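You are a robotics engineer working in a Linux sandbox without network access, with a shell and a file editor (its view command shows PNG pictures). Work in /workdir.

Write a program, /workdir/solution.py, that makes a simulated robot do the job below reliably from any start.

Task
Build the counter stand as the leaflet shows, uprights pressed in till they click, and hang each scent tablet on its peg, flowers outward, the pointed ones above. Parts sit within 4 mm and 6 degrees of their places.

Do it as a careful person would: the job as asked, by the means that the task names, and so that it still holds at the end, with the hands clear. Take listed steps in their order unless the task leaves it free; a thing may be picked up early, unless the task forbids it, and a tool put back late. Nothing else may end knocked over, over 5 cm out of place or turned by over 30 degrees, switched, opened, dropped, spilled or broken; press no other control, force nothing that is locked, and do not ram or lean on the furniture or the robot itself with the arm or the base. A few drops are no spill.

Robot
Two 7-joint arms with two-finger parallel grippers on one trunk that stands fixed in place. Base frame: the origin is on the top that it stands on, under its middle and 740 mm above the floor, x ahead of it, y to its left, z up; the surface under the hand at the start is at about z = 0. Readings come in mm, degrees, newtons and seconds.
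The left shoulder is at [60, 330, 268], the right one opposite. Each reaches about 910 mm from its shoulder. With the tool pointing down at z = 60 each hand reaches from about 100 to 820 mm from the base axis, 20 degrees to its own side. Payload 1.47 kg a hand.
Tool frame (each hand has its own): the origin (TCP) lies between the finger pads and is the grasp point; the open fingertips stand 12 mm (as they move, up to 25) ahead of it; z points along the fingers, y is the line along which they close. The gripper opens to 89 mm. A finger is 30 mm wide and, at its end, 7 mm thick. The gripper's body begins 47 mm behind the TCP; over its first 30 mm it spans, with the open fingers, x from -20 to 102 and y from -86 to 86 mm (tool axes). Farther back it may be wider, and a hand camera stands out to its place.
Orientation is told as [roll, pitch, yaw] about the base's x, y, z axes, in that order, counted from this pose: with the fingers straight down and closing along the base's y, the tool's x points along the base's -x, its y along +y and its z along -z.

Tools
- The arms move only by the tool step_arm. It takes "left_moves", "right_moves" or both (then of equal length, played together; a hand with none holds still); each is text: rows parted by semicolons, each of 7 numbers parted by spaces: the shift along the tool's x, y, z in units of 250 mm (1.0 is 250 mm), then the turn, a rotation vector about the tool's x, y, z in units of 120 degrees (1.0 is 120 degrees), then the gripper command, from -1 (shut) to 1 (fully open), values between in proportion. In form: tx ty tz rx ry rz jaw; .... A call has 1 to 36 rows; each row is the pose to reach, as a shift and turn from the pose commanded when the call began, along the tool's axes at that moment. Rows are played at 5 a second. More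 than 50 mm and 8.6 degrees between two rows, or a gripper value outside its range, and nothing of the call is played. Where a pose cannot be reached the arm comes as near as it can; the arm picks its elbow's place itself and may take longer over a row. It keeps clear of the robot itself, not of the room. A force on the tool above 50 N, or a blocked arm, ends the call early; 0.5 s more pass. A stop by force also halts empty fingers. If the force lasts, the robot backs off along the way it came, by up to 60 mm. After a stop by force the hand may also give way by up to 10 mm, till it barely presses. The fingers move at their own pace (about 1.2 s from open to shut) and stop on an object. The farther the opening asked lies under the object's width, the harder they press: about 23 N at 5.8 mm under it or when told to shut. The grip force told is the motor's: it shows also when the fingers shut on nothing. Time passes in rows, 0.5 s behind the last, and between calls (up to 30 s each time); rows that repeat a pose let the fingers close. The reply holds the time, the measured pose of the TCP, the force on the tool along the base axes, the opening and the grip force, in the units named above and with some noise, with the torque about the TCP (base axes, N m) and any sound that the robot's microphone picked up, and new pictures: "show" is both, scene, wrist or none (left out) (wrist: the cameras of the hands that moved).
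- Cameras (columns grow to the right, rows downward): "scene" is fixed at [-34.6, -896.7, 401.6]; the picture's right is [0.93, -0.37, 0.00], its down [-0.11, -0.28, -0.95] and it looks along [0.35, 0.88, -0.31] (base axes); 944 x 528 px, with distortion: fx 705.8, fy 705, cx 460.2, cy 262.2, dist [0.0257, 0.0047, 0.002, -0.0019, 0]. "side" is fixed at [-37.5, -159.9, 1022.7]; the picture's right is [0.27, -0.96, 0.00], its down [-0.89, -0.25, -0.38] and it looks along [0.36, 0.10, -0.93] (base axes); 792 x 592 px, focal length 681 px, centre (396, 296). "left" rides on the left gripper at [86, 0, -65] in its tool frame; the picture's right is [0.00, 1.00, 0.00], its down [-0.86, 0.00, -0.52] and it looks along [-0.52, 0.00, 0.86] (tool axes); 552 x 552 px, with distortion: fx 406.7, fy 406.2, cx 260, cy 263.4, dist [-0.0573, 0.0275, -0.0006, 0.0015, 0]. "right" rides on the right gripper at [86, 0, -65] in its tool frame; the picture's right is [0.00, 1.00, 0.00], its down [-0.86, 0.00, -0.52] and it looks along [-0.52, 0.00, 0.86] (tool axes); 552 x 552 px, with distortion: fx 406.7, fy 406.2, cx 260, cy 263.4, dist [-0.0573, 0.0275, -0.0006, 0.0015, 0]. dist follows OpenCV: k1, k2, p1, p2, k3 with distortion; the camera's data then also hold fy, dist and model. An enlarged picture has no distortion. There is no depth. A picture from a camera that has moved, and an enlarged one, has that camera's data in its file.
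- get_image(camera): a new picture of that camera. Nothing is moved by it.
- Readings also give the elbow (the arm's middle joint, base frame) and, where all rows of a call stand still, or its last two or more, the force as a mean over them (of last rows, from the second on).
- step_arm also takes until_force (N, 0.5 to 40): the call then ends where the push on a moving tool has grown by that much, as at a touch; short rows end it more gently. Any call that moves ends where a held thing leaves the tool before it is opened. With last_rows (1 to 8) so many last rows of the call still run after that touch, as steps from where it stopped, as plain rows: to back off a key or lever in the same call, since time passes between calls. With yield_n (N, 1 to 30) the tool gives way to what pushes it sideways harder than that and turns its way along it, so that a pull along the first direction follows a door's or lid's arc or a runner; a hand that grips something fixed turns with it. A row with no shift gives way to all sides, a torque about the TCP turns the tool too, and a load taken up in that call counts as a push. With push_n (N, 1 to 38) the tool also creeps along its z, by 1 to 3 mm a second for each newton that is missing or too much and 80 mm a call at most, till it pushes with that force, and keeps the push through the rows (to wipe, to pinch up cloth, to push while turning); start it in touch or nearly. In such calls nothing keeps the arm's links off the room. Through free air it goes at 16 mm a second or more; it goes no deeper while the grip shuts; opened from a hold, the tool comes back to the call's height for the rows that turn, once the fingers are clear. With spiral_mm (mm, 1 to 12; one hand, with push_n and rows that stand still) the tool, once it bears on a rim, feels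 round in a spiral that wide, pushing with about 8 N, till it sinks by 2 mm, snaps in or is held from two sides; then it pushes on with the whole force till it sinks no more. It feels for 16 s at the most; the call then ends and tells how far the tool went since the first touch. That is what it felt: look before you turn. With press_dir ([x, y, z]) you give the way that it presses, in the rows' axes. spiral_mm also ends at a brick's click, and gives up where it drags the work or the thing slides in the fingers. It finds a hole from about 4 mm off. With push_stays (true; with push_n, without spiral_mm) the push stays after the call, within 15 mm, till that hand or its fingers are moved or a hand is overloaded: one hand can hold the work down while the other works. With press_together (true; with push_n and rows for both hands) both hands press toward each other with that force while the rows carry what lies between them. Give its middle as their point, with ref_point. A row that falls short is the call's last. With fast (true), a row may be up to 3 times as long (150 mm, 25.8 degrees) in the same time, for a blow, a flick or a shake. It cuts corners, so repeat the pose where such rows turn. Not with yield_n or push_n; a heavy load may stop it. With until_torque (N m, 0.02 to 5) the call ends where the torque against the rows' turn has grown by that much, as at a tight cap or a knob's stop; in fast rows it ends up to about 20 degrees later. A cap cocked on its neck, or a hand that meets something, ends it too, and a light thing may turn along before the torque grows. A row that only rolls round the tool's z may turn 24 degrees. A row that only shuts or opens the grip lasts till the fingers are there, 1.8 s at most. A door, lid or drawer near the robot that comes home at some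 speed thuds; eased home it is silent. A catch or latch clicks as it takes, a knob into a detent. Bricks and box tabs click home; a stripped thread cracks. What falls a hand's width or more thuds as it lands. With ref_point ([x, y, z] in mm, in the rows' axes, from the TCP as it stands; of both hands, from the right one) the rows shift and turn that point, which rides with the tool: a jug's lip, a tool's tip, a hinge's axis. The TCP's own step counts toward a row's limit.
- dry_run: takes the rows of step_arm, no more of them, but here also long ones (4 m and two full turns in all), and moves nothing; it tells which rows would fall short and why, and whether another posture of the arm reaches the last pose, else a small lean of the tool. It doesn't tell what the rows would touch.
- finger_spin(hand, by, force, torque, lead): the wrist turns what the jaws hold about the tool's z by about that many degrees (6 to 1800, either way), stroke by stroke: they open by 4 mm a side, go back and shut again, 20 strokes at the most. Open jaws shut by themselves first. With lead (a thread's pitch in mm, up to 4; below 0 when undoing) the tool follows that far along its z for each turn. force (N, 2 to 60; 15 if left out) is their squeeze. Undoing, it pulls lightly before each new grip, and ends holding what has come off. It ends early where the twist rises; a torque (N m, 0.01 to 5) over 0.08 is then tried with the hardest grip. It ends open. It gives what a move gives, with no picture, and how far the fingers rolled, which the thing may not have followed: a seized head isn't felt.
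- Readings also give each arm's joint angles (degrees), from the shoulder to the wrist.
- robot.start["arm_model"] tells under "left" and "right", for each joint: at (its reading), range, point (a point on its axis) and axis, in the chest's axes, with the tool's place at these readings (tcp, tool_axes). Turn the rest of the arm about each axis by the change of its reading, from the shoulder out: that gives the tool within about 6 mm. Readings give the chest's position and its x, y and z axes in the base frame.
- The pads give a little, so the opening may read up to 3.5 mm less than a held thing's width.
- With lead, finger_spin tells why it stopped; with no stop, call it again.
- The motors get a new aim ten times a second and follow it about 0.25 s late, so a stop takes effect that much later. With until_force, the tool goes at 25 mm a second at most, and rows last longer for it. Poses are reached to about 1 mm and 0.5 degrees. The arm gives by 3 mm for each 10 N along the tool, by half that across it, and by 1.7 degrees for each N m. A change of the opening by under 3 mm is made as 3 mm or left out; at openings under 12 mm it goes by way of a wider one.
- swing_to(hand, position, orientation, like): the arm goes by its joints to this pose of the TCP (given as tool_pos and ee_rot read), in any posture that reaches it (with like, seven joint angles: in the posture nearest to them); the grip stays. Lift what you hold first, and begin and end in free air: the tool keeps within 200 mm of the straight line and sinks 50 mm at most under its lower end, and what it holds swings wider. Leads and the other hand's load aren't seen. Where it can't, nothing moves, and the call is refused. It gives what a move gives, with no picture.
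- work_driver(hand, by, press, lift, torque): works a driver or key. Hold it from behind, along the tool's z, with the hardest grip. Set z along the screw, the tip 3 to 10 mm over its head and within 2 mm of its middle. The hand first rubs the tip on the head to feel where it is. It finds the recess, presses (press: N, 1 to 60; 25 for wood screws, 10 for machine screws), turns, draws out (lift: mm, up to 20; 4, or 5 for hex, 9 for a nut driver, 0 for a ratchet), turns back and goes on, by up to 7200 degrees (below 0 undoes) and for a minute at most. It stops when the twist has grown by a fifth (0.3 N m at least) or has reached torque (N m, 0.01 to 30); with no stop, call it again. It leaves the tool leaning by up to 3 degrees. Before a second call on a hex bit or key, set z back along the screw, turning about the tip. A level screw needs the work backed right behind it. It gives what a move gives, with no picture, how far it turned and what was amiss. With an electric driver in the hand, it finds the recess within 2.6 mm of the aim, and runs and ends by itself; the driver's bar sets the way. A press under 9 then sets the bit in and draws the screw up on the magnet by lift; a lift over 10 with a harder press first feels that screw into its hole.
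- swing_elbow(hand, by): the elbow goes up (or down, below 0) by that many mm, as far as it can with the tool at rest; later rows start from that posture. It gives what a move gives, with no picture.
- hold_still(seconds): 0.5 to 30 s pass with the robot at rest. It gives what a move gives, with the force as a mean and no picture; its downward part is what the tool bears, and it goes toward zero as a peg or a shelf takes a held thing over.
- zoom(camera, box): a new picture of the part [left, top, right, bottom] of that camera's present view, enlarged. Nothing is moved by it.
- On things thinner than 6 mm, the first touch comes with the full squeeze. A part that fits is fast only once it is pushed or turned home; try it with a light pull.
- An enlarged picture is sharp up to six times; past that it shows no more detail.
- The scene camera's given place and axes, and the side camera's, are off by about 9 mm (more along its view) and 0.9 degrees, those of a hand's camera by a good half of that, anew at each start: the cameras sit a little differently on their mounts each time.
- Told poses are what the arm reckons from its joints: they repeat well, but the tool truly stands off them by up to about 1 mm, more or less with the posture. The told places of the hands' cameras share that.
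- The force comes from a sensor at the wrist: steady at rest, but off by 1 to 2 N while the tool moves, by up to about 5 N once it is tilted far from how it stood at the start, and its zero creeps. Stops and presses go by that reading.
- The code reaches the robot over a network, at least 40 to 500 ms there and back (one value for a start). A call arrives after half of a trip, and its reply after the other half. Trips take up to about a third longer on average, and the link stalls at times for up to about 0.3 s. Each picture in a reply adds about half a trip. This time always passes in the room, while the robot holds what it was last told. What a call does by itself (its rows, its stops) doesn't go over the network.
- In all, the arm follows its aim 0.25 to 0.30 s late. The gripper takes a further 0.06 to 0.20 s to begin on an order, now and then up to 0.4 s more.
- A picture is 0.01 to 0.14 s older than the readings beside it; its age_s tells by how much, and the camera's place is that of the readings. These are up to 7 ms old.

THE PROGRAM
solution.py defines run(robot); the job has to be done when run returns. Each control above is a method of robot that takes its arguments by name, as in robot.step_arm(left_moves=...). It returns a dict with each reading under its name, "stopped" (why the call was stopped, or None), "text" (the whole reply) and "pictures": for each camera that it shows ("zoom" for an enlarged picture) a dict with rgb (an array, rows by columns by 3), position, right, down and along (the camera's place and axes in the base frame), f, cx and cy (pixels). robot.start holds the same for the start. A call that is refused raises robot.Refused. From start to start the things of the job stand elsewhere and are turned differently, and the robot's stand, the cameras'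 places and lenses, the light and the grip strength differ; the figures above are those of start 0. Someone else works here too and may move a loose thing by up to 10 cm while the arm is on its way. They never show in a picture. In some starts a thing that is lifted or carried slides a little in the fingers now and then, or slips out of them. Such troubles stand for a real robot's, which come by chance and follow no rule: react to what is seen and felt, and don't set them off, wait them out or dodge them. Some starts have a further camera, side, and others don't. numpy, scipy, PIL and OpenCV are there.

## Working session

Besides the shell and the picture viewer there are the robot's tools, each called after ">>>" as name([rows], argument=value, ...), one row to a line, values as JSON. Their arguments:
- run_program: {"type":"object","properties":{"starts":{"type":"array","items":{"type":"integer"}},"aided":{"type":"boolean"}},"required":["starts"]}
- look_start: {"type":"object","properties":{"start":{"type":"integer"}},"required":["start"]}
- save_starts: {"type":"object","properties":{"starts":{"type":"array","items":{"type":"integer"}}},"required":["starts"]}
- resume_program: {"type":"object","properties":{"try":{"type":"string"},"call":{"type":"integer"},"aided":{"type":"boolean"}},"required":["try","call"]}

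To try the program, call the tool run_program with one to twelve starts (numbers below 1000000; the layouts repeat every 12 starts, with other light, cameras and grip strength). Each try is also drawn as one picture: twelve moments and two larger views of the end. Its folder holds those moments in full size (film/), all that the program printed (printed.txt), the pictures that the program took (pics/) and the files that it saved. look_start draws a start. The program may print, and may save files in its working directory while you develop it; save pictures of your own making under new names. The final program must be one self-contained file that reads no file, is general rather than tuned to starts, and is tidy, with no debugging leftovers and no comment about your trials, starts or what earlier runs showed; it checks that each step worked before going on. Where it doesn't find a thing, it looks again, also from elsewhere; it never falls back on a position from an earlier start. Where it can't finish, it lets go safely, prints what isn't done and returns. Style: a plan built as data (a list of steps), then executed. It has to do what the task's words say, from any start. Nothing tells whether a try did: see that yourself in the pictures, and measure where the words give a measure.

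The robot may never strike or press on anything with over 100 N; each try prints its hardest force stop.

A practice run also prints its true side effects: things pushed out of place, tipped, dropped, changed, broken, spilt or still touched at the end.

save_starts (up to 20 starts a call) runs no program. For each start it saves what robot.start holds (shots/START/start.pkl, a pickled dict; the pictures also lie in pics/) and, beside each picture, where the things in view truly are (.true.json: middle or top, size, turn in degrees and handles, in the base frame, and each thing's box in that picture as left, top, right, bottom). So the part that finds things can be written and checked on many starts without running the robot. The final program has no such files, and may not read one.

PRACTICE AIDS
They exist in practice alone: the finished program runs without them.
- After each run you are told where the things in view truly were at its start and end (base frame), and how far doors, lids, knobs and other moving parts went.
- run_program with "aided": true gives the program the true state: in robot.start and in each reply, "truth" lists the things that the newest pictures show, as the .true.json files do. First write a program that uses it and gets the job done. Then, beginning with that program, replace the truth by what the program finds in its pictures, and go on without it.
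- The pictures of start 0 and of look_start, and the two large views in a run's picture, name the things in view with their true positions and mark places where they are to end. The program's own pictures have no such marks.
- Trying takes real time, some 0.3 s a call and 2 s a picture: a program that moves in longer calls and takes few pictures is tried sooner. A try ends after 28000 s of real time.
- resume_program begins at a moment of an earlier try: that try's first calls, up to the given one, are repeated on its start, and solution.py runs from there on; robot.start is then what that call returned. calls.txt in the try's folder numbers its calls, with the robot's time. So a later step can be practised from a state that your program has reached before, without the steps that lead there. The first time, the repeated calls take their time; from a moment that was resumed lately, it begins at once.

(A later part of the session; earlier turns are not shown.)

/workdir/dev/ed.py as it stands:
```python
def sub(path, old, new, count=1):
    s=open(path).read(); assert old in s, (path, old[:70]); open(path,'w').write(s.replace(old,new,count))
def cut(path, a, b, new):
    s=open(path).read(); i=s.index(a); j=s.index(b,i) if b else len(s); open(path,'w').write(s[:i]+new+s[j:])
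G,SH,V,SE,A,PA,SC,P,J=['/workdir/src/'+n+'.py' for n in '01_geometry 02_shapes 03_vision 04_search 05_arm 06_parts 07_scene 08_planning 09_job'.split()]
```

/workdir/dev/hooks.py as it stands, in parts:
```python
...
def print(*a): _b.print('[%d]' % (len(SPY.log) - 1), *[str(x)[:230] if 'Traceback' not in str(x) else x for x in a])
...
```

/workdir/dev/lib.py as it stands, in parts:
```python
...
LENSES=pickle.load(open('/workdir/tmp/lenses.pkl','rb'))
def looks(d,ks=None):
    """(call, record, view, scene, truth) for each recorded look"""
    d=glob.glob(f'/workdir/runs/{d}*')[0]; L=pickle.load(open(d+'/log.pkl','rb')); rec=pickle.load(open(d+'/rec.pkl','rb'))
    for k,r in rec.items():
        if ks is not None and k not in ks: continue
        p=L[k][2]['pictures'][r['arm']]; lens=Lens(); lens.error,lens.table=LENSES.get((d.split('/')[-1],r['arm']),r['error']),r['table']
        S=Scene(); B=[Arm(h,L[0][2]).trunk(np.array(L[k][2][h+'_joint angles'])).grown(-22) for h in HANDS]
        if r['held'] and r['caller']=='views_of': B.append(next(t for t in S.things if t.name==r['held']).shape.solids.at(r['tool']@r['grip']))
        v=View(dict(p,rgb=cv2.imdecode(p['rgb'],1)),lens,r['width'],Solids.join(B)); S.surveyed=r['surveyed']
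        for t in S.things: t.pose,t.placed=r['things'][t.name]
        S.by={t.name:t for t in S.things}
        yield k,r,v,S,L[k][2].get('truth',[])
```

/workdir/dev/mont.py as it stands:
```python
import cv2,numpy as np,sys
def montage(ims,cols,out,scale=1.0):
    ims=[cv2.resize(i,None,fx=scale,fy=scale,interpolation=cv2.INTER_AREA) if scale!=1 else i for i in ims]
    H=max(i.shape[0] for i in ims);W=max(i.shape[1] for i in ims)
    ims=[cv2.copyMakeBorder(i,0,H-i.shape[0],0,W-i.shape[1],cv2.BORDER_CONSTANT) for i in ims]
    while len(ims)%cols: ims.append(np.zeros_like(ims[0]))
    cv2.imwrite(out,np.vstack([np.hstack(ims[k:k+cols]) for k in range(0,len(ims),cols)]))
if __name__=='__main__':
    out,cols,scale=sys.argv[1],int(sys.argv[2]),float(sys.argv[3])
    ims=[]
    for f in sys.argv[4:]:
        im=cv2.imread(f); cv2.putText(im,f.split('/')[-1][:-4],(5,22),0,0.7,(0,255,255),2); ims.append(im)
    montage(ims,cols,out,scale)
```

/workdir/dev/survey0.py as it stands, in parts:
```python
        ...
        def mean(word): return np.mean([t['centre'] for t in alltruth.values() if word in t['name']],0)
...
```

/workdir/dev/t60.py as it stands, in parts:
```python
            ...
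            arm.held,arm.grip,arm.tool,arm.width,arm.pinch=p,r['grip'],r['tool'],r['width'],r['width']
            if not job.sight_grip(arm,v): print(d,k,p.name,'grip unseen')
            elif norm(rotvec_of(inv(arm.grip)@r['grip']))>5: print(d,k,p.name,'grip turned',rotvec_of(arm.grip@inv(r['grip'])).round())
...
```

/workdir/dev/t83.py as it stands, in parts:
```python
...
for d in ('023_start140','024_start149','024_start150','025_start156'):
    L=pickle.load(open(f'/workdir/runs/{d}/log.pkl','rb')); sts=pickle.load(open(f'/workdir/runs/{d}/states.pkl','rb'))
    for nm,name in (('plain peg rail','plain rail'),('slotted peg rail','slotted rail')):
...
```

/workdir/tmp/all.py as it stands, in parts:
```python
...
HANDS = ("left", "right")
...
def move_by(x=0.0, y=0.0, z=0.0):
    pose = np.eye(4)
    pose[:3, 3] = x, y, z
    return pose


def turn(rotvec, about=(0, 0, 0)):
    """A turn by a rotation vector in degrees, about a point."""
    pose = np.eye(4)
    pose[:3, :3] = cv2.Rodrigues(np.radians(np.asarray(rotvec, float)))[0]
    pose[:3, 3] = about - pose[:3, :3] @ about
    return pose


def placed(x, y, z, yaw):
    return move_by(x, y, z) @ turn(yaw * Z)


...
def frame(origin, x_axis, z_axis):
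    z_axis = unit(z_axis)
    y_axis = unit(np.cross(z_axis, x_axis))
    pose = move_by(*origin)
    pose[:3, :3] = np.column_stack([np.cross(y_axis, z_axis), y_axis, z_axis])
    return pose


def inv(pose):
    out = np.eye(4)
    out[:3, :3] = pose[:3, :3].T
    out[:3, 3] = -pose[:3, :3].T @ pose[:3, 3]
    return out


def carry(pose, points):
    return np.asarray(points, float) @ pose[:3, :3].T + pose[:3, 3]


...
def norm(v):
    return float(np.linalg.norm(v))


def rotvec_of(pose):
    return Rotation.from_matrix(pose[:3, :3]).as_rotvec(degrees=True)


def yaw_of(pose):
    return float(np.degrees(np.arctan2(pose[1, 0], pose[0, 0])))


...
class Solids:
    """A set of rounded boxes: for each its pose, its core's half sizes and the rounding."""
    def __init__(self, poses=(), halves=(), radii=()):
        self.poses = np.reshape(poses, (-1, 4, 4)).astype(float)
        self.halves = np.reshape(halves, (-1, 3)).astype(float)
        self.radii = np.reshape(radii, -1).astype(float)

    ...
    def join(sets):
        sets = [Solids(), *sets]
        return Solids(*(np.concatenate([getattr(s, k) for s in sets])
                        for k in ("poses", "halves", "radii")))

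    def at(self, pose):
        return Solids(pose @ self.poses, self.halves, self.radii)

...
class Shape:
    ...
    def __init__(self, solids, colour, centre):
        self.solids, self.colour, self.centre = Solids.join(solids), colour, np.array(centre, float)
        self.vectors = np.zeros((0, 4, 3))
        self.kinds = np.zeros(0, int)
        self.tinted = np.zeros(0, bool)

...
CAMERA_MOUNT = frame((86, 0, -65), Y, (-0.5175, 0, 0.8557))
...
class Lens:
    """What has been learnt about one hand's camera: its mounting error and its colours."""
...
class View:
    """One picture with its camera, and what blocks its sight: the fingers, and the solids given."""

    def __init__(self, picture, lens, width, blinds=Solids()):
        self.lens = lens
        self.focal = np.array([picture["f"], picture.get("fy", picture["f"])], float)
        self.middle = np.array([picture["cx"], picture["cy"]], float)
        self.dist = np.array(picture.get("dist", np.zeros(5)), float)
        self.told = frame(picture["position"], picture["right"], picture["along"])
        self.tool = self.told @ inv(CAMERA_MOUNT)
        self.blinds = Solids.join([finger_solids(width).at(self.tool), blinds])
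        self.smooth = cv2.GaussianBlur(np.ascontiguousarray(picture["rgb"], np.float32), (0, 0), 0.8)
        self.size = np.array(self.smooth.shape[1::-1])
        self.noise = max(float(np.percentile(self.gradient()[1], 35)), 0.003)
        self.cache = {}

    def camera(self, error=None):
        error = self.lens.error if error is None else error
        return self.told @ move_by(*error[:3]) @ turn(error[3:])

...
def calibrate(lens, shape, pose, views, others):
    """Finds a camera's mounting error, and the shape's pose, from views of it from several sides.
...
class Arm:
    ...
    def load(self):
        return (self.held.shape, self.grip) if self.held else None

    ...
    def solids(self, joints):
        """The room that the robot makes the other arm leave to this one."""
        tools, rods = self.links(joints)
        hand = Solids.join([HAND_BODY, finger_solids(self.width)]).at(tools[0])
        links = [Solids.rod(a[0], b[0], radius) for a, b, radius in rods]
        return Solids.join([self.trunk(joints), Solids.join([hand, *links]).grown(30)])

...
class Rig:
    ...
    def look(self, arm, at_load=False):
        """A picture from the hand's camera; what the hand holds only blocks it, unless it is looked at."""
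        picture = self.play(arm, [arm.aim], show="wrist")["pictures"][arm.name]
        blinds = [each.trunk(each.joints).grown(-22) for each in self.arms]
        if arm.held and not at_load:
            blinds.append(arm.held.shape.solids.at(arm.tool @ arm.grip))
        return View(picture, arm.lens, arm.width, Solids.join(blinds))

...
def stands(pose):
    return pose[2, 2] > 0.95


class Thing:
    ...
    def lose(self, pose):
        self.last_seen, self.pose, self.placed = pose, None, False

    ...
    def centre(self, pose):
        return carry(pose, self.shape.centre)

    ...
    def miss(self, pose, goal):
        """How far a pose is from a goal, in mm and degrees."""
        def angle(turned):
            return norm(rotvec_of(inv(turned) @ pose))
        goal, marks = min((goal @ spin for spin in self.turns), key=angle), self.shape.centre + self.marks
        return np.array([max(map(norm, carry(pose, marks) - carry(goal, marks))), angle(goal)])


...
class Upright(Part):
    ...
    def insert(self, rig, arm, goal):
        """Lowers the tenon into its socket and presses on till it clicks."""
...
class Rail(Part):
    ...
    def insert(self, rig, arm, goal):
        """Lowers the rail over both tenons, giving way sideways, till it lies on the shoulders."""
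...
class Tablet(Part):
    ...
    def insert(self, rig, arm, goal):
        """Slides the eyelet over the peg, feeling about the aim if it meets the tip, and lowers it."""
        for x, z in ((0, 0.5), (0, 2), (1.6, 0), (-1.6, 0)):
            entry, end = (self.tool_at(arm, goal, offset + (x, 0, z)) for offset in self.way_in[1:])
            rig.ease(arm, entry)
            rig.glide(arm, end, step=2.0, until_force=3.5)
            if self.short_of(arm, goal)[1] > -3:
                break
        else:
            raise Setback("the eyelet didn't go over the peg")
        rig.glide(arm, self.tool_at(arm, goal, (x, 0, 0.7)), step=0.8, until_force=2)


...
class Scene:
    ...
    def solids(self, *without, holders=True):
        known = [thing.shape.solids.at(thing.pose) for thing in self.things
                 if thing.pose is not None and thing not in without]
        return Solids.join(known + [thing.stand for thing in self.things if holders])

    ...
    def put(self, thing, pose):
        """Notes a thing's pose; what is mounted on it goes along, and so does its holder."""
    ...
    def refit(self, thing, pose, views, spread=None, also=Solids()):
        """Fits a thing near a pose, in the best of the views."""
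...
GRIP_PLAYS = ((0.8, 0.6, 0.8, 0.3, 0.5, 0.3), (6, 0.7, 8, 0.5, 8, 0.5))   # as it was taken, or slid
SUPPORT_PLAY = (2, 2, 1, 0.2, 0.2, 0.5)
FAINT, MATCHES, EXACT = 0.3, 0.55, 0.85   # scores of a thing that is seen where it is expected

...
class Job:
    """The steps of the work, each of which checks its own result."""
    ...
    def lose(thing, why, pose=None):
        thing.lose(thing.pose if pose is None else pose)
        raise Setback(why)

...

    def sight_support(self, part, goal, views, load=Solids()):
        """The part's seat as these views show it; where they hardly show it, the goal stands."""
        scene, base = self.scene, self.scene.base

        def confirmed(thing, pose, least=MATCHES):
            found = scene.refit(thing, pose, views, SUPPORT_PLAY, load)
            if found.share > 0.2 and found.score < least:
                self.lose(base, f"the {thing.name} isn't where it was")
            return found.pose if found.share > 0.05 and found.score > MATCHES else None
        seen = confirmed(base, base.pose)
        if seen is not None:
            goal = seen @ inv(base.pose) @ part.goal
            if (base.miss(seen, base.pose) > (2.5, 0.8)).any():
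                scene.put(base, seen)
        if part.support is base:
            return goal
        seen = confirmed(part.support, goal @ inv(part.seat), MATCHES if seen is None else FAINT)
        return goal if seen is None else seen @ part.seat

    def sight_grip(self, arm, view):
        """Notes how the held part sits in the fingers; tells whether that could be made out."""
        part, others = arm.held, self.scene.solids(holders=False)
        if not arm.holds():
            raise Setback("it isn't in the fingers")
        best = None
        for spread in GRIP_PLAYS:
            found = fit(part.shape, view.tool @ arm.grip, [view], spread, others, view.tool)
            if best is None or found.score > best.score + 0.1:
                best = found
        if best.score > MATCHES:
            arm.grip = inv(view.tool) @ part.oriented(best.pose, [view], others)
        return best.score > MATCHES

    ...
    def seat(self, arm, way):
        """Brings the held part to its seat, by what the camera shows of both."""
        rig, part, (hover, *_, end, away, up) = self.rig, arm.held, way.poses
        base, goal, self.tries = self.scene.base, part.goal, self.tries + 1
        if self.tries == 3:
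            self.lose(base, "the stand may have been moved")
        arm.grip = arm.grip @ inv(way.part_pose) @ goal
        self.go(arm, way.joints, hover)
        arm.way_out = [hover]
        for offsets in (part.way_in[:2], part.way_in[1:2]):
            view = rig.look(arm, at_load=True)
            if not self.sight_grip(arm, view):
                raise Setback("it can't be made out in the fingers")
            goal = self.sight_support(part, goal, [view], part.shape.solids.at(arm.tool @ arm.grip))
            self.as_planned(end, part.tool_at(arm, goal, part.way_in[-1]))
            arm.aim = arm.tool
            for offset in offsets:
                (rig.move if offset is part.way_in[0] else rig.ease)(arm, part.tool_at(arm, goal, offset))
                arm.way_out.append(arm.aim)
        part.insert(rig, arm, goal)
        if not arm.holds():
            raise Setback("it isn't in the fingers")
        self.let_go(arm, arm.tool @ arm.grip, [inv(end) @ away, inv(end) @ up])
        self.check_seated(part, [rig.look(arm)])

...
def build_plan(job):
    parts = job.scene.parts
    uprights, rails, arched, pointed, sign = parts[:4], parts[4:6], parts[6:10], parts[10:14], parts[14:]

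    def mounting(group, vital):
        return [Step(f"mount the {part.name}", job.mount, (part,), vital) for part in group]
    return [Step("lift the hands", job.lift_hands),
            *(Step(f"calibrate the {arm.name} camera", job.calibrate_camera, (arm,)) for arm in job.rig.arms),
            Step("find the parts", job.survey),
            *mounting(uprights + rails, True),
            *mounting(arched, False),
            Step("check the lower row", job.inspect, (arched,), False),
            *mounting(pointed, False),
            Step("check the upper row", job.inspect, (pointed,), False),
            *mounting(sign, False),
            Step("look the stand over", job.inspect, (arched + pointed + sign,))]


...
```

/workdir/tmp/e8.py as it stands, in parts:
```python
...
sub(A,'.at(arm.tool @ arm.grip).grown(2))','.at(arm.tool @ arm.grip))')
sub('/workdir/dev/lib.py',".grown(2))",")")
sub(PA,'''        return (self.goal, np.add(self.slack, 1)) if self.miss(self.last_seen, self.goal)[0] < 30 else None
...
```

```bash
cd /workdir; export OMP_NUM_THREADS=1; grep -n "CAMERA_MOUNT" src/0[12]*.py; cat > dev/t88.py <<'E'
from lib import *
for d in sorted(glob.glob('runs/02[45]_*')):
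    L=pickle.load(open(d+'/log.pkl','rb')); rec=pickle.load(open(d+'/rec.pkl','rb')); E={'left':[],'right':[]}
    for k,r in rec.items():
        p=L[k][2]['pictures'][r['arm']]; t=frame(p['position'],p['right'],p['along'])@inv(CAMERA_MOUNT); e=inv(r['tool'])@t
        E[r['arm']].append([*e[:3,3],*rotvec_of(e)])
    print(d[-3:],*[f'{h} {np.mean(E[h],0)} sd {np.std(E[h],0).max():.2f}' for h in E])
E
python dev/t88.py
```

```text
src/02_shapes.py:158:CAMERA_MOUNT = frame((86, 0, -65), Y, (-0.5175, 0, 0.8557))
144 left [0.07 0.06 0.46 0.02 0.03 0.05] sd 0.60 right [ 0.23  0.06  0.34 -0.    0.05  0.05] sd 0.38
145 left [ 0.66 -0.25  0.48 -0.01  0.03 -0.05] sd 0.78 right [ 0.77 -0.14  0.2  -0.02  0.   -0.05] sd 0.40
146 left [ 0.72 -0.39  0.52  0.05  0.04  0.04] sd 0.63 right [ 0.38 -0.01  0.35 -0.01  0.02  0.04] sd 0.56
147 left [ 0.26  0.24  0.38  0.03  0.01 -0.01] sd 0.78 right [ 0.45 -0.45  0.12 -0.02 -0.07 -0.03] sd 0.44
148 left [ 0.27  0.27  0.6   0.01  0.02 -0.04] sd 0.68 right [ 0.64  0.17  0.3   0.02  0.02 -0.03] sd 0.48
149 left [ 0.25  0.12  0.53  0.01  0.04 -0.02] sd 0.60 right [ 0.26  0.12  0.35 -0.03  0.04 -0.01] sd 0.49
150 left [-0.04  0.2   0.59  0.01  0.04  0.09] sd 0.53 right [ 0.33 -0.16  0.27  0.    0.03  0.09] sd 0.44
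151 left [ 0.23 -0.29  0.5   0.01  0.03  0.12] sd 0.66 right [ 0.52 -0.26  0.22  0.    0.02  0.11] sd 0.47
152 left [ 0.96 -0.26  0.41  0.01  0.04  0.02] sd 0.66 right [ 0.23 -0.49  0.37 -0.02  0.05  0.02] sd 0.52
153 left [ 0.01  0.25  0.55 -0.04  0.04 -0.02] sd 0.55 right [ 0.71  0.22  0.37 -0.04  0.06 -0.03] sd 0.36
154 left [ 0.41 -0.04  0.54  0.    0.02  0.02] sd 0.85 right [ 0.24 -0.01  0.23  0.01  0.03  0.01] sd 0.61
155 left [ 0.12 -0.31  0.51 -0.03  0.03 -0.03] sd 0.84 right [-0.25  0.27  0.31 -0.06  0.01 -0.03] sd 0.40
156 left [-0.07 -0.11  0.62  0.01  0.04  0.03] sd 0.80 right [-0.02 -0.1   0.25 -0.01  0.02  0.03] sd 0.59
157 left [-0.22 -0.1   0.42 -0.    0.03 -0.01] sd 0.73 right [ 0.19 -0.48  0.3   0.01  0.03 -0.02] sd 0.44
158 left [0.   0.04 0.5  0.01 0.01 0.02] sd 0.68 right [ 0.43 -0.04  0.24 -0.01  0.02  0.02] sd 0.47
159 left [ 0.26 -0.24  0.66  0.01  0.02  0.07] sd 0.76 right [ 0.69  0.33  0.28 -0.04  0.01  0.08] sd 0.37
```

```bash
cd /workdir; export OMP_NUM_THREADS=1; cat > dev/t89.py <<'E'
from lib import *
R=np.vstack([pickle.load(open(f'tmp/r{k}.pkl','rb')) for k in (1,2)])
X_,Y_,G_=[],[],[]
for d in sorted(glob.glob('runs/02[45]_*')):
    L=pickle.load(open(d+'/log.pkl','rb')); rec=pickle.load(open(d+'/rec.pkl','rb'))
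    x,y,g,H=[],[],[],[]
    for row in R[(R[:,0]==int(d[-3:]))&(R[:,3]!=2)&(R[:,3]!=4)]:
        k=int(row[1]); r=rec[k]; p=L[k][2]['pictures'][r['arm']]; t=frame(p['position'],p['right'],p['along'])@inv(CAMERA_MOUNT)
        B=r['things']['base'][0]; x.append((t-r['tool'])[:3,3]@B[:3,:3]); y.append(row[17:20]); g.append(row[23:26]); H.append(r['arm']=='left')
    x,y,g,H=map(np.array,(x,y,g,H))
    for h in (H,~H):
        if h.sum()>3: X_.append(x[h]-x[h].mean(0)); Y_.append(y[h]-y[h].mean(0)); G_.append(g[h]-g[h].mean(0))
x,y,g=map(np.vstack,(X_,Y_,G_))
print('sd d',x.std(0),'goal err',y.std(0),'goal err - d',(y-x).std(0),'slope',[(x[:,k]@y[:,k]/(x[:,k]@x[:,k])).round(2) for k in range(3)])
print('grip: est-truth',g.std(0),'minus d',(-g-x).std(0),'slope',[(x[:,k]@-g[:,k]/(x[:,k]@x[:,k])).round(2) for k in range(3)])
d='runs/025_start159'; L=pickle.load(open(d+'/log.pkl','rb')); rec=pickle.load(open(d+'/rec.pkl','rb'))
for k,r in list(rec.items())[40:62]:
    p=L[k][2]['pictures'][r['arm']]; t=frame(p['position'],p['right'],p['along'])@inv(CAMERA_MOUNT)
    print(k,r['arm'],r['caller'],r['tool'][:3,3].round(),(t-r['tool'])[:3,3],rotvec_of(t@inv(r['tool'])),p.get('age_s'))
print({k:v for k,v in p.items() if k!='rgb'})
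E
python dev/t89.py
```

```text
sd d [0.2  0.31 0.16] goal err [0.41 0.36 0.28] goal err - d [0.4  0.47 0.3 ] slope [np.float64(0.57), np.float64(0.0), np.float64(0.23)]
grip: est-truth [0.35 0.49 1.04] minus d [0.35 0.61 1.03] slope [np.float64(0.46), np.float64(-0.24), np.float64(0.54)]
151 left seat [401. -15. 296.] [ 1.2   0.06 -0.39] [ 0.   -0.05 -0.01] 0.038
154 left seat [403. -15. 155.] [ 1.1   0.37 -0.57] [ 0.01 -0.05 -0.11] 0.047
159 left seat [402. -15. 269.] [ 0.94  0.24 -0.47] [-0.06 -0.06 -0.06] 0.041
163 left sight_part [546. 167. 167.] [ 0.78  0.72 -0.38] [ 0.05  0.02 -0.11] 0.046
165 left sight_part [546. 167.  57.] [ 0.97  0.63 -0.79] [ 0.05  0.03 -0.1 ] 0.036
171 left seat [455. -20. 380.] [ 1.    0.46 -0.36] [-0.04 -0.03 -0.04] 0.033
174 left seat [456. -21. 240.] [ 1.29  0.21 -0.49] [-0.04 -0.08 -0.06] 0.036
179 left seat [456. -24. 357.] [ 0.75  0.26 -0.29] [ 0.01  0.02 -0.11] 0.033
182 left sight_part [ 322. -345.  207.] [ 0.73  0.77 -0.48] [ 0.1  -0.01 -0.08] 0.026
184 left sight_part [ 322. -345.   98.] [ 0.92  0.28 -0.56] [ 0.01  0.   -0.07] 0.025
191 left seat [341.  84. 212.] [ 0.62  0.71 -0.43] [-0.01 -0.04 -0.11] 0.043
194 left seat [358.  84. 102.] [ 0.45  0.46 -0.41] [-0.01 -0.04 -0.1 ] 0.042
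201 left seat [371.  82. 260.] [ 0.51  0.43 -0.73] [ 0.01 -0.04 -0.04] 0.051
204 left sight_part [ 236. -251.  207.] [ 0.78  0.38 -0.69] [-0.   -0.01 -0.04] 0.032
206 left sight_part [ 238. -252.   97.] [ 0.59  0.58 -0.79] [-0.    0.01 -0.06] 0.036
212 left seat [335.  23. 213.] [ 0.62  0.63 -0.64] [ 0.07 -0.04 -0.06] 0.028
215 left seat [352.  22. 102.] [ 0.55  0.62 -0.58] [-0.   -0.04 -0.09] 0.054
222 left seat [364.  19. 259.] [ 0.51  0.44 -0.42] [ 0.01 -0.01 -0.08] 0.039
225 left sight_part [ 391. -294.  207.] [ 0.46  0.52 -0.45] [ 0.03  0.02 -0.12] 0.046
227 left sight_part [ 392. -294.   96.] [ 0.8   0.61 -0.64] [ 0.02 -0.01 -0.06] 0.04
234 left seat [328. -38. 213.] [ 0.44  0.6  -0.6 ] [ 0.05  0.02 -0.03] 0.053
237 left seat [345. -40. 101.] [ 0.69  0.63 -0.38] [ 0.05  0.04 -0.1 ] 0.036
{'position': array([246.4, -28.8, 141.4]), 'right': array([ 0.11,  0.99, -0.  ]), 'down': array([ 0.69, -0.07,  0.72]), 'along': array([ 0.72, -0.08, -0.69]), 'f': 406.7, 'cx': 260.0, 'cy': 263.4, 'fy': 406.2, 'dist': array([-0.06,  0.03, -0.  ,  0.  ,  0.  ]), 'model': 'radial', 'age_s': 0.036}
```

```bash
cd /workdir; export OMP_NUM_THREADS=1; cat > dev/t88.py <<'E'
from lib import *
R=np.vstack([pickle.load(open(f'tmp/r{k}.pkl','rb')) for k in (1,2)]); D,Y_,G_=[],[],[]
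for d in sorted(glob.glob('runs/02[0345]_*')):
    L=pickle.load(open(d+'/log.pkl','rb')); rec=pickle.load(open(d+'/rec.pkl','rb')); out=d[-3:]
    for h in HANDS:
        E,Er,Gr=[],[],[]
        for row in R[(R[:,0]==int(d[-3:]))&(R[:,3]!=2)&(R[:,3]!=4)&(R[:,2]==1)]:
            k=int(row[1]); r=rec[k]
            if r['arm']!=h: continue
            p=L[k][2]['pictures'][h]; t=frame(p['position'],p['right'],p['along'])@inv(CAMERA_MOUNT); B=r['things']['base'][0][:3,:3]
            E.append((t-r['tool'])[:3,3]); Er.append(B@row[17:20]); Gr.append(-B@row[23:26])
        if len(E)>3: out+=f' {h} d {np.mean(E,0)} goal err {np.mean(Er,0)}'; D.append(np.mean(E,0)); Y_.append(np.mean(Er,0)); G_.append(np.mean(Gr,0))
    if int(d[-3:])>150: print(out)
D,Y_,G_=map(np.array,(D,Y_,G_))
print('d',D.mean(0),D.std(0))
for n,y in (('goal',Y_),('held',G_)): print(n,'camera frame',y.mean(0),y.std(0),'tool frame',(y-D).mean(0),(y-D).std(0))
E
python dev/t88.py
```

```text
151 left d [ 0.29  1.07 -0.54] goal err [ 0.67  0.8  -0.12] right d [-0.53 -0.23 -0.29] goal err [-0.57  1.17  1.15]
152 left d [-1.16  0.1  -0.58] goal err [-1.35 -0.59  0.3 ]
153 left d [ 0.37  0.57 -0.6 ] goal err [0.46 1.33 0.05]
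154 left d [-0.41  1.1  -0.53] goal err [-0.45  0.53  0.19]
155 left d [ 0.   -0.98 -0.47] goal err [ 0.49 -1.32  0.21]
156
157 left d [-0.79 -0.09 -0.47] goal err [-1.97 -0.43  0.29] right d [-0.1  -0.62 -0.38] goal err [ 0.77 -0.38  0.93]
158 left d [ 0.47  0.73 -0.54] goal err [0.92 1.32 0.25] right d [-0.4   0.02 -0.3 ] goal err [-0.54 -0.14  0.44]
159 left d [ 1.03  0.58 -0.5 ] goal err [0.59 0.82 0.23]
d [-0.03  0.16 -0.46] [0.59 0.63 0.13]
goal camera frame [-0.    0.06  0.36] [0.7  0.85 0.28] tool frame [ 0.03 -0.1   0.82] [0.41 0.58 0.25]
held camera frame [-0.07  0.13  0.28] [0.78 0.78 0.37] tool frame [-0.04 -0.03  0.74] [0.45 0.37 0.35]
```

```bash
cd /workdir; export OMP_NUM_THREADS=1; cp -r src tmp/src_1720; grep -n "\.told\|View(" src/*.py dev/lib.py; python - <<'E'
import sys; sys.path.insert(0,'dev')
from ed import *
sub(V,'''    def __init__(self, picture, lens, width, blinds=Solids()):
        self.lens = lens
''','''    def __init__(self, picture, lens, tool, width, blinds=Solids()):
        self.lens, self.tool = lens, tool
''')
sub(V,'''        self.told = frame(picture["position"], picture["right"], picture["along"])
        self.tool = self.told @ inv(CAMERA_MOUNT)
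''','')
sub(V,'return self.told @ move_by(*error[:3])','return self.tool @ CAMERA_MOUNT @ move_by(*error[:3])')
sub(A,'View(picture, arm.lens, arm.width,','View(picture, arm.lens, arm.tool, arm.width,')
sub('/workdir/dev/lib.py',"lens,r['width'],Solids.join(B))","lens,r['tool'],r['width'],Solids.join(B))")
sub(J,'''SUPPORT_PLAY = (2, 2, 1, 0.2, 0.2, 0.5)
''','''SUPPORT_PLAYS = ((2, 2, 1, 0.2, 0.2, 0.5), (0.7, 0.7, 0.5, 0.1, 0.1, 0.2))  # at first sight, and close up
''')
cut(J,'    def sight_support(','    def sight_grip(','''    def sight_support(self, part, goal, views, play=SUPPORT_PLAYS[0], load=Solids()):
        """The part's seat as these views show it; where they hardly show it, the goal stands."""
        scene, base = self.scene, self.scene.base

        def confirmed(thing, least):
            seat = inv(thing.pose) @ part.goal
            found = scene.refit(thing, goal @ inv(seat), views, play, load)
            if found.share > 0.2 and found.score < least:
                self.lose(base, f"the {thing.name} isn't where it was")
            return (found.pose @ seat, True) if found.share > 0.05 and found.score > MATCHES else (goal, False)
        goal, seen = confirmed(base, MATCHES)
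        pose = goal @ inv(part.goal) @ base.pose
        if seen and (base.miss(pose, base.pose) > (2.5, 0.8)).any():
            scene.put(base, pose)
        return goal if part.support is base else confirmed(part.support, FAINT if seen else MATCHES)[0]

''')
sub(J,'''        for offsets in (part.way_in[:2], part.way_in[1:2]):''','''        for play, offsets in zip(SUPPORT_PLAYS, (part.way_in[:2], part.way_in[1:2])):''')
sub(J,'''goal = self.sight_support(part, goal, [view], part.shape''','''goal = self.sight_support(part, goal, [view], play, part.shape''')
sub(PA,'((0, 0.5), (0, 2), (1.6, 0), (-1.6, 0))','((0, 0), (0, 1.6), (1.6, -0.5), (-1.6, -0.5))')
E
sed -i 's/SUPPORT_PLAY\b/SUPPORT_PLAYS[0]/g' dev/t40.py dev/t85.py; cat dev/t73.py | head -30; cat > dev/t90.py <<'E'
# recalibrates the lenses of recorded runs, then replays the seat looks as the job does
from lib import *
import lib
class R: pass
rows=[]
for d in sys.argv[2:]:
  L=pickle.load(open(f'/workdir/runs/{d}/log.pkl','rb')); sts=pickle.load(open(f'/workdir/runs/{d}/states.pkl','rb'))
  end=min(k for k,v in sts.items() if v['step']=='find the parts'); tb=[t for t in L[0][2]['truth'] if 'base' in t['name']]
  for h in HANDS:
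    V=[(v,S,r) for k,r,v,S,t in looks(d,range(end+1)) if r['arm']==h][-8:]; lens=Lens(); lens.table=V[-1][2]['table']
    for v,_,_ in V: v.lens=lens
    S=V[-1][1]; base0=calibrate(lens,S.base.shape,S.base.pose,[v for v,_,_ in V],S.solids(S.base))
    old=sts[end]['arms'][h]['lens']['error']; lib.LENSES[d,h]=lens.error
    print(d,h,old,lens.error,base0[:3,3]-[*tb[0]['centre'][:2],0],flush=True)
  goal=None; base=base0 if base0[:3,1]@sts[max(sts)]['back']>0 else base0@turn(180*Z); prevk=0
  for k,r,v,S,truth in looks(d):
    if r['caller']!='seat' or not r['held'] or S.base.pose is None: continue
    tb=[t for t in truth if 'base' in t['name']] or tb
    rb=R(); rb.start=L[0][2]; job=Job(rb); job.scene=S; arm=job.rig.arms[r['arm']=='right']; p=S.by[r['part']]; second=prevk>k-4; prevk=k
    S.put(S.base,placed(*tb[0]['centre'][:2],0,yaw_of(base))); true=p.goal; S.put(S.base,base)
    if not second: goal,grip=p.goal,r['grip']
    arm.held,arm.grip,arm.tool,arm.width,arm.pinch=p,grip,r['tool'],r['width'],r['width']
    try:
        if not job.sight_grip(arm,v): print(d,k,'grip unseen')
        goal=job.sight_support(p,goal,[v],SUPPORT_PLAYS[second],p.shape.solids.at(arm.tool@arm.grip)); base=S.base.pose
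    except Setback as e: print(d,k,e); continue
    moved=norm((arm.grip-grip)[:3,3]); grip=arm.grip; est=arm.tool@grip
    c=[t['centre'] for t in truth if p.name.split()[-1] in t['name']]
    if not c or not second: continue
    cen=carry(est,(0,-13,11)) if 'rail' in p.name else p.centre(est); c=min(c,key=lambda c:norm(c-cen))
    kind=[w in p.name for w in ('arched','pointed','sign','upright','rail')].index(True)
    rows.append([int(d[-3:]),k,kind,*(inv(true)@goal)[:3,3],*(c-cen)@true[:3,:3],moved])
pickle.dump(np.array(rows,float),open(sys.argv[1],'wb'))
E
A=$(ls runs | grep -E "^02[45]_"); (python dev/t90.py tmp/r3.pkl $(echo "$A" | head -8) >tmp/o1.txt 2>&1 & python dev/t90.py tmp/r4.pkl $(echo "$A" | tail -8) > tmp/o2.txt 2>&1; wait); cat tmp/o1.txt tmp/o2.txt | cut -c4-170
```

```text
src/03_vision.py:39:        self.told = frame(picture["position"], picture["right"], picture["along"])
src/03_vision.py:40:        self.tool = self.told @ inv(CAMERA_MOUNT)
src/03_vision.py:49:        return self.told @ move_by(*error[:3]) @ turn(error[3:])
src/05_arm.py:338:        return View(picture, arm.lens, arm.width, Solids.join(blinds))
dev/lib.py:10:    return View(pic,lens,width)
dev/lib.py:36:        (h,p),=L[i][2]['pictures'].items(); v=View(p,lens[h],88.7); v.tag,v.hand=tag,h; V.append(v)
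dev/lib.py:66:        v=View(dict(p,rgb=cv2.imdecode(p['rgb'],1)),lens,r['width'],Solids.join(B)); S.surveyed=r['surveyed']
# true offset of the eyelet from the peg at insertion
from lib import *
rows=[]
for d in sorted(glob.glob('runs/02[034]_*')):
    L=pickle.load(open(d+'/log.pkl','rb')); rec=pickle.load(open(d+'/rec.pkl','rb'))
    for i,(n,kw,r) in enumerate(L):
        if kw.get('until_force')!=3.5 or i-2 not in rec: continue
        q=rec[i-2]; h=q['arm']; T=L[i-2][2]['truth']; p0=np.array(L[i-2][2][h+'_tool_pos']); p1=np.array(r[h+'_tool_pos'])
        up='pointed' in q['held']; peg=(('purple','green','pink','yellow') if up else ('pink','yellow','blue','green')).index(q['held'].split()[0])
        t=min((t for t in T if 'tablet' in t['name']),key=lambda t:norm(np.array(t['centre'])-p0))
        B=[t for t in T if 'base' in t['name']]
        if not B: continue
        base=placed(*B[0]['centre'][:2],0,yaw_of(q['things']['base'][0]))
        c=carry(inv(base),np.array(t['centre'])+p1-p0); want=(PEG_XS[peg],0,(186 if up else 102)+8.5-49+31)
        low=L[i+1][2] if L[i+1][1].get('until_force')==2 else None
        rows.append((up,peg,h=='left',c[0]-want[0],c[2]-want[2],bool(r['stopped']),-1 if low is None else bool(low['stopped'])))
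R=np.array(rows,float)
for up in (0,1):
    for left in (0,1):
        s=R[(R[:,0]==up)&(R[:,2]==left)]
        if len(s): print('up',up,'left',left,len(s),'dx %.2f+-%.2f dz %.2f+-%.2f'%(s[:,3].mean(),s[:,3].std(),s[:,4].mean(),s[:,4].std()),'stopped',s[:,5].sum(),'touch on lowering %.2f'%(s[:,6]==1).mean(), 'dx by peg',[round(s[s[:,1]==k,3].mean(),1) for k in range(4) if (s[:,1]==k).any()])
print(R[R[:,5]==1].round(1))
_start144 left [-0.59 -5.1   3.62 -1.    0.5   0.38] [-0.55 -4.96  3.55 -0.92  0.5   0.43] [0.14 0.12 0.29]
_start144 right [-3.34  3.61  8.67  0.16  0.35 -0.12] [-3.23  3.68  8.63  0.21  0.3  -0.09] [0.5  0.09 0.39]
_start145 left [-0.1   0.97  3.76  0.37  0.16  0.37] [-0.15  1.1   3.7   0.46  0.16  0.31] [0.12 0.01 0.37]
_start145 right [-0.92  1.26  6.61 -0.04  0.06 -0.31] [-0.98  1.39  6.56  0.05  0.07 -0.35] [0.08 0.38 0.4 ]
_start146 left [-0.44  1.55 -2.03 -0.36  0.47  0.04] [-0.45  1.72 -2.09 -0.27  0.48  0.05] [ 0.08 -1.54  0.51]
_start146 right [ 1.39 -0.77 -1.69 -0.07 -0.17 -0.34] [ 1.48 -0.66 -1.74 -0.01 -0.2  -0.31] [ 0.07 -0.02  0.46]
_start147 left [ 5.47 -1.18 -5.29  0.05  0.41  0.23] [ 5.39 -1.07 -5.34  0.11  0.44  0.22] [ 0.    0.15 -0.12]
_start147 right [ 2.54  0.17 -8.56 -0.67  0.37  0.48] [ 2.49  0.3  -8.59 -0.6   0.4   0.52] [-0.06  0.24  0.07]
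_start148 left [-2.4  -1.13  0.65  0.15  0.6  -0.07] [-2.41 -1.    0.6   0.23  0.59 -0.09] [-0.33  0.1   0.2 ]
_start148 right [-1.52 -0.78 -3.06  0.31 -0.04 -0.58] [-1.56 -0.6  -3.13  0.4  -0.04 -0.63] [-0.52 -0.59  0.48]
_start149 left [-0.09 -0.73 -7.16  0.27 -0.21  0.16] [-0.07 -0.65 -7.19  0.31 -0.22  0.16] [ 0.35 -0.61  0.75]
_start149 right [-2.33  2.06 -3.02 -0.27  0.22 -0.35] [-2.35  2.23 -3.08 -0.18  0.23 -0.33] [ 0.52 -0.38 -0.05]
_start150 left [-0.   -0.2   8.08  0.54  0.02  0.19] [ 0.13 -0.02  7.99  0.65 -0.03  0.23] [0.24 0.09 0.58]
_start150 right [3.44 2.59 6.12 0.32 0.46 0.04] [3.64 2.81 6.05 0.45 0.4  0.15] [ 0.    1.22 -0.49]
_start151 left [-2.05 -2.93 -3.06  0.01 -0.09 -0.46] [-1.92 -2.81 -3.12  0.08 -0.14 -0.43] [ 0.55 -0.37 -0.7 ]
_start151 right [-4.39  1.44  9.14  0.05 -0.01 -0.38] [-4.22  1.52  9.09  0.11 -0.06 -0.31] [0.05 2.31 1.11]
_start152 left [ 1.67  6.58 -5.04  0.25 -0.3  -0.25] [ 1.65  6.72 -5.08  0.33 -0.28 -0.23] [-0.17 -0.5   0.11]
_start152 right [-0.21  2.71  4.07  0.27  0.13 -0.13] [-0.23  2.92  3.99  0.4   0.14 -0.13] [-1.21 -1.52  1.1 ]
_start153 left [ 0.85  0.12  2.96 -0.4   0.22 -0.31] [ 0.86  0.24  2.93 -0.33  0.21 -0.3 ] [0.09 0.58 0.36]
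_start153 right [ 0.18  1.92 -2.16  0.26  0.7  -0.11] [ 0.16  2.1  -2.21  0.36  0.71 -0.12] [-0.3   0.21  0.04]
_start154 left [ 2.7  -1.35  0.38 -0.62  0.55  0.24] [ 2.72 -1.18  0.31 -0.52  0.54  0.24] [ 0.04  0.19 -0.05]
_start154 right [-4.88 -1.83  5.86  0.01  0.54  0.44] [-4.8  -1.7   5.79  0.1   0.51  0.47] [-0.19 -0.03  0.38]
_start155 left [-6.8  -1.07 -9.45 -0.01 -0.09 -0.72] [-6.89 -0.88 -9.54  0.09 -0.06 -0.75] [ 0.14 -0.23  0.27]
_start155 right [-0.5   2.55  1.04  0.64  0.46  0.25] [-0.62  2.67  0.99  0.71  0.51  0.25] [ 0.74 -0.37  0.51]
_start156 left [ 3.25 -3.09 -2.42  0.14  0.31  0.03] [ 3.3  -2.88 -2.48  0.26  0.29  0.04] [0.19 0.29 0.11]
_start156 right [-3.76 -0.7   1.07  0.48  0.49  1.11] [-3.75 -0.54  1.01  0.57  0.48  1.11] [0.46 0.4  0.37]
_start157 left [ 1.05 -0.22 -9.68  0.08  0.27  0.4 ] [ 0.99 -0.06 -9.73  0.16  0.28  0.37] [-1.15 -0.21 -0.35]
_start157 right [-2.92 -4.15 -1.02  0.41  0.04  0.13] [-2.87 -3.98 -1.1   0.51  0.02  0.16] [0.96 0.35 0.32]
_start158 left [ 1.17  4.53 -2.83 -0.32 -0.31  0.31] [ 1.25  4.67 -2.87 -0.24 -0.34  0.32] [-0.01  0.34  0.3 ]
_start158 right [-0.45  2.29 -7.19 -0.3  -0.01 -0.06] [-0.38  2.4  -7.24 -0.24 -0.03 -0.01] [-0.68 -0.29 -0.  ]
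_start159 left [-2.26  1.29 -6.15 -0.13  0.21  0.04] [-2.15  1.39 -6.18 -0.07  0.17  0.06] [-0.53 -0.03 -0.11]
_start159 right [ 1.35  4.99  2.58 -0.26  0.52 -0.15] [ 1.49  5.12  2.52 -0.17  0.47 -0.11] [-0.46  0.15 -0.29]
```

```bash
cd /workdir; cat > dev/t91.py <<'E'
import pickle,numpy as np
np.set_printoptions(suppress=True,precision=2,linewidth=200)
R=np.vstack([pickle.load(open(f'tmp/r{k}.pkl','rb')) for k in (3,4)])
for kind,name in enumerate(('arched','pointed','sign','upright','rail')):
    s=R[R[:,2]==kind]; e=s[:,3:6]+s[:,6:9]
    print(name,len(s),'goal',s[:,3:6].mean(0),s[:,3:6].std(0),'| total mean',e.mean(0),'std',e.std(0),'max',np.abs(e).max(0))
s=R[R[:,2]<2]; e=s[:,3:6]+s[:,6:9]; print(s[np.abs(e).max(1)>1.7])
E
python dev/t91.py
```

```text
arched 60 goal [0.05 0.38 0.67] [0.72 0.49 0.36] | total mean [ 0.05 -0.03 -0.36] std [0.52 0.47 0.46] max [1.48 1.19 1.59]
pointed 68 goal [ 0.17 -0.24  0.77] [0.8  0.5  0.36] | total mean [0.12 0.17 0.25] std [0.7  0.61 0.57] max [1.83 1.46 1.42]
sign 18 goal [-0.09 -0.43  0.47] [0.91 0.4  0.34] | total mean [-0.08 -0.49 -0.78] std [1.83 0.44 3.43] max [ 3.38  1.27 10.85]
upright 66 goal [ 0.06 -0.1   0.45] [0.64 0.51 0.32] | total mean [ 0.03 -0.02 -0.21] std [0.55 0.65 0.76] max [2.82 1.85 2.5 ]
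rail 30 goal [0.3  0.18 0.28] [0.73 0.36 0.34] | total mean [ 0.23  0.13 -0.67] std [0.87 0.4  0.54] max [2.2  0.95 1.8 ]
[[154.   379.     1.     1.51  -0.13   1.06   0.32   0.79  -0.41   0.15]]
```

```bash
cd /workdir; cat >> dev/t91.py <<'E'
print(R[R[:,2]==2])
E
python dev/t91.py | tail -18; grep -h sign runs/025_start153/printed.txt
```

```text
[[144.   476.     2.     0.72   0.34   0.79  -1.48  -0.18   3.29   0.4 ]
 [145.   389.     2.    -0.41  -0.47   0.33  -0.19  -0.25  -0.12   0.22]
 [146.   469.     2.     0.34  -0.35   0.76  -1.04   0.03  -0.76   0.51]
 [147.   366.     2.     0.05  -1.14   0.56   2.03   0.04   0.91   0.21]
 [148.   417.     2.     0.02  -1.04   0.74  -3.38   0.14  -0.15   0.29]
 [149.   481.     2.     0.94  -0.29   0.23   0.23  -0.48   1.29   0.39]
 [150.   508.     2.    -1.08  -0.2   -0.18  -0.46   0.09  -0.21   0.3 ]
 [151.   447.     2.    -1.15  -0.53   0.26   1.84   0.59  -5.46   0.43]
 [151.   461.     2.    -1.11  -0.91   0.45   1.36   0.29  -0.67   0.34]
 [152.   416.     2.     1.13  -0.62   1.2    1.16   0.65   0.44   0.57]
 [153.   379.     2.    -1.32   0.21   0.31  -1.03  -0.29 -11.16   0.44]
 [153.   400.     2.    -0.8   -0.46   0.25   0.57  -0.81  -6.31   0.15]
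 [153.   414.     2.    -0.23  -0.65   0.29  -0.8    0.36  -4.02   0.2 ]
 [154.   427.     2.     1.52  -0.23   0.78   1.39  -0.47   0.33   0.41]
 [155.   382.     2.     1.53   0.01   0.88   1.16   0.16   0.38   0.17]
 [157.   417.     2.    -0.71  -0.01   0.63  -2.67  -0.96  -0.47   0.16]
 [158.   640.     2.    -0.51  -0.52   0.21   0.56   0.03  -0.11   0.23]
 [159.   406.     2.    -0.62  -0.8   -0.05   0.91  -0.04   0.36   0.27]]
[372] mount the header sign: it sits otherwise than was planned for
[386] mount the header sign: its corner didn't go into the slot
[388] mount the header sign: the stand may have been moved
[407] mount the header sign: its corner didn't go into the slot
```

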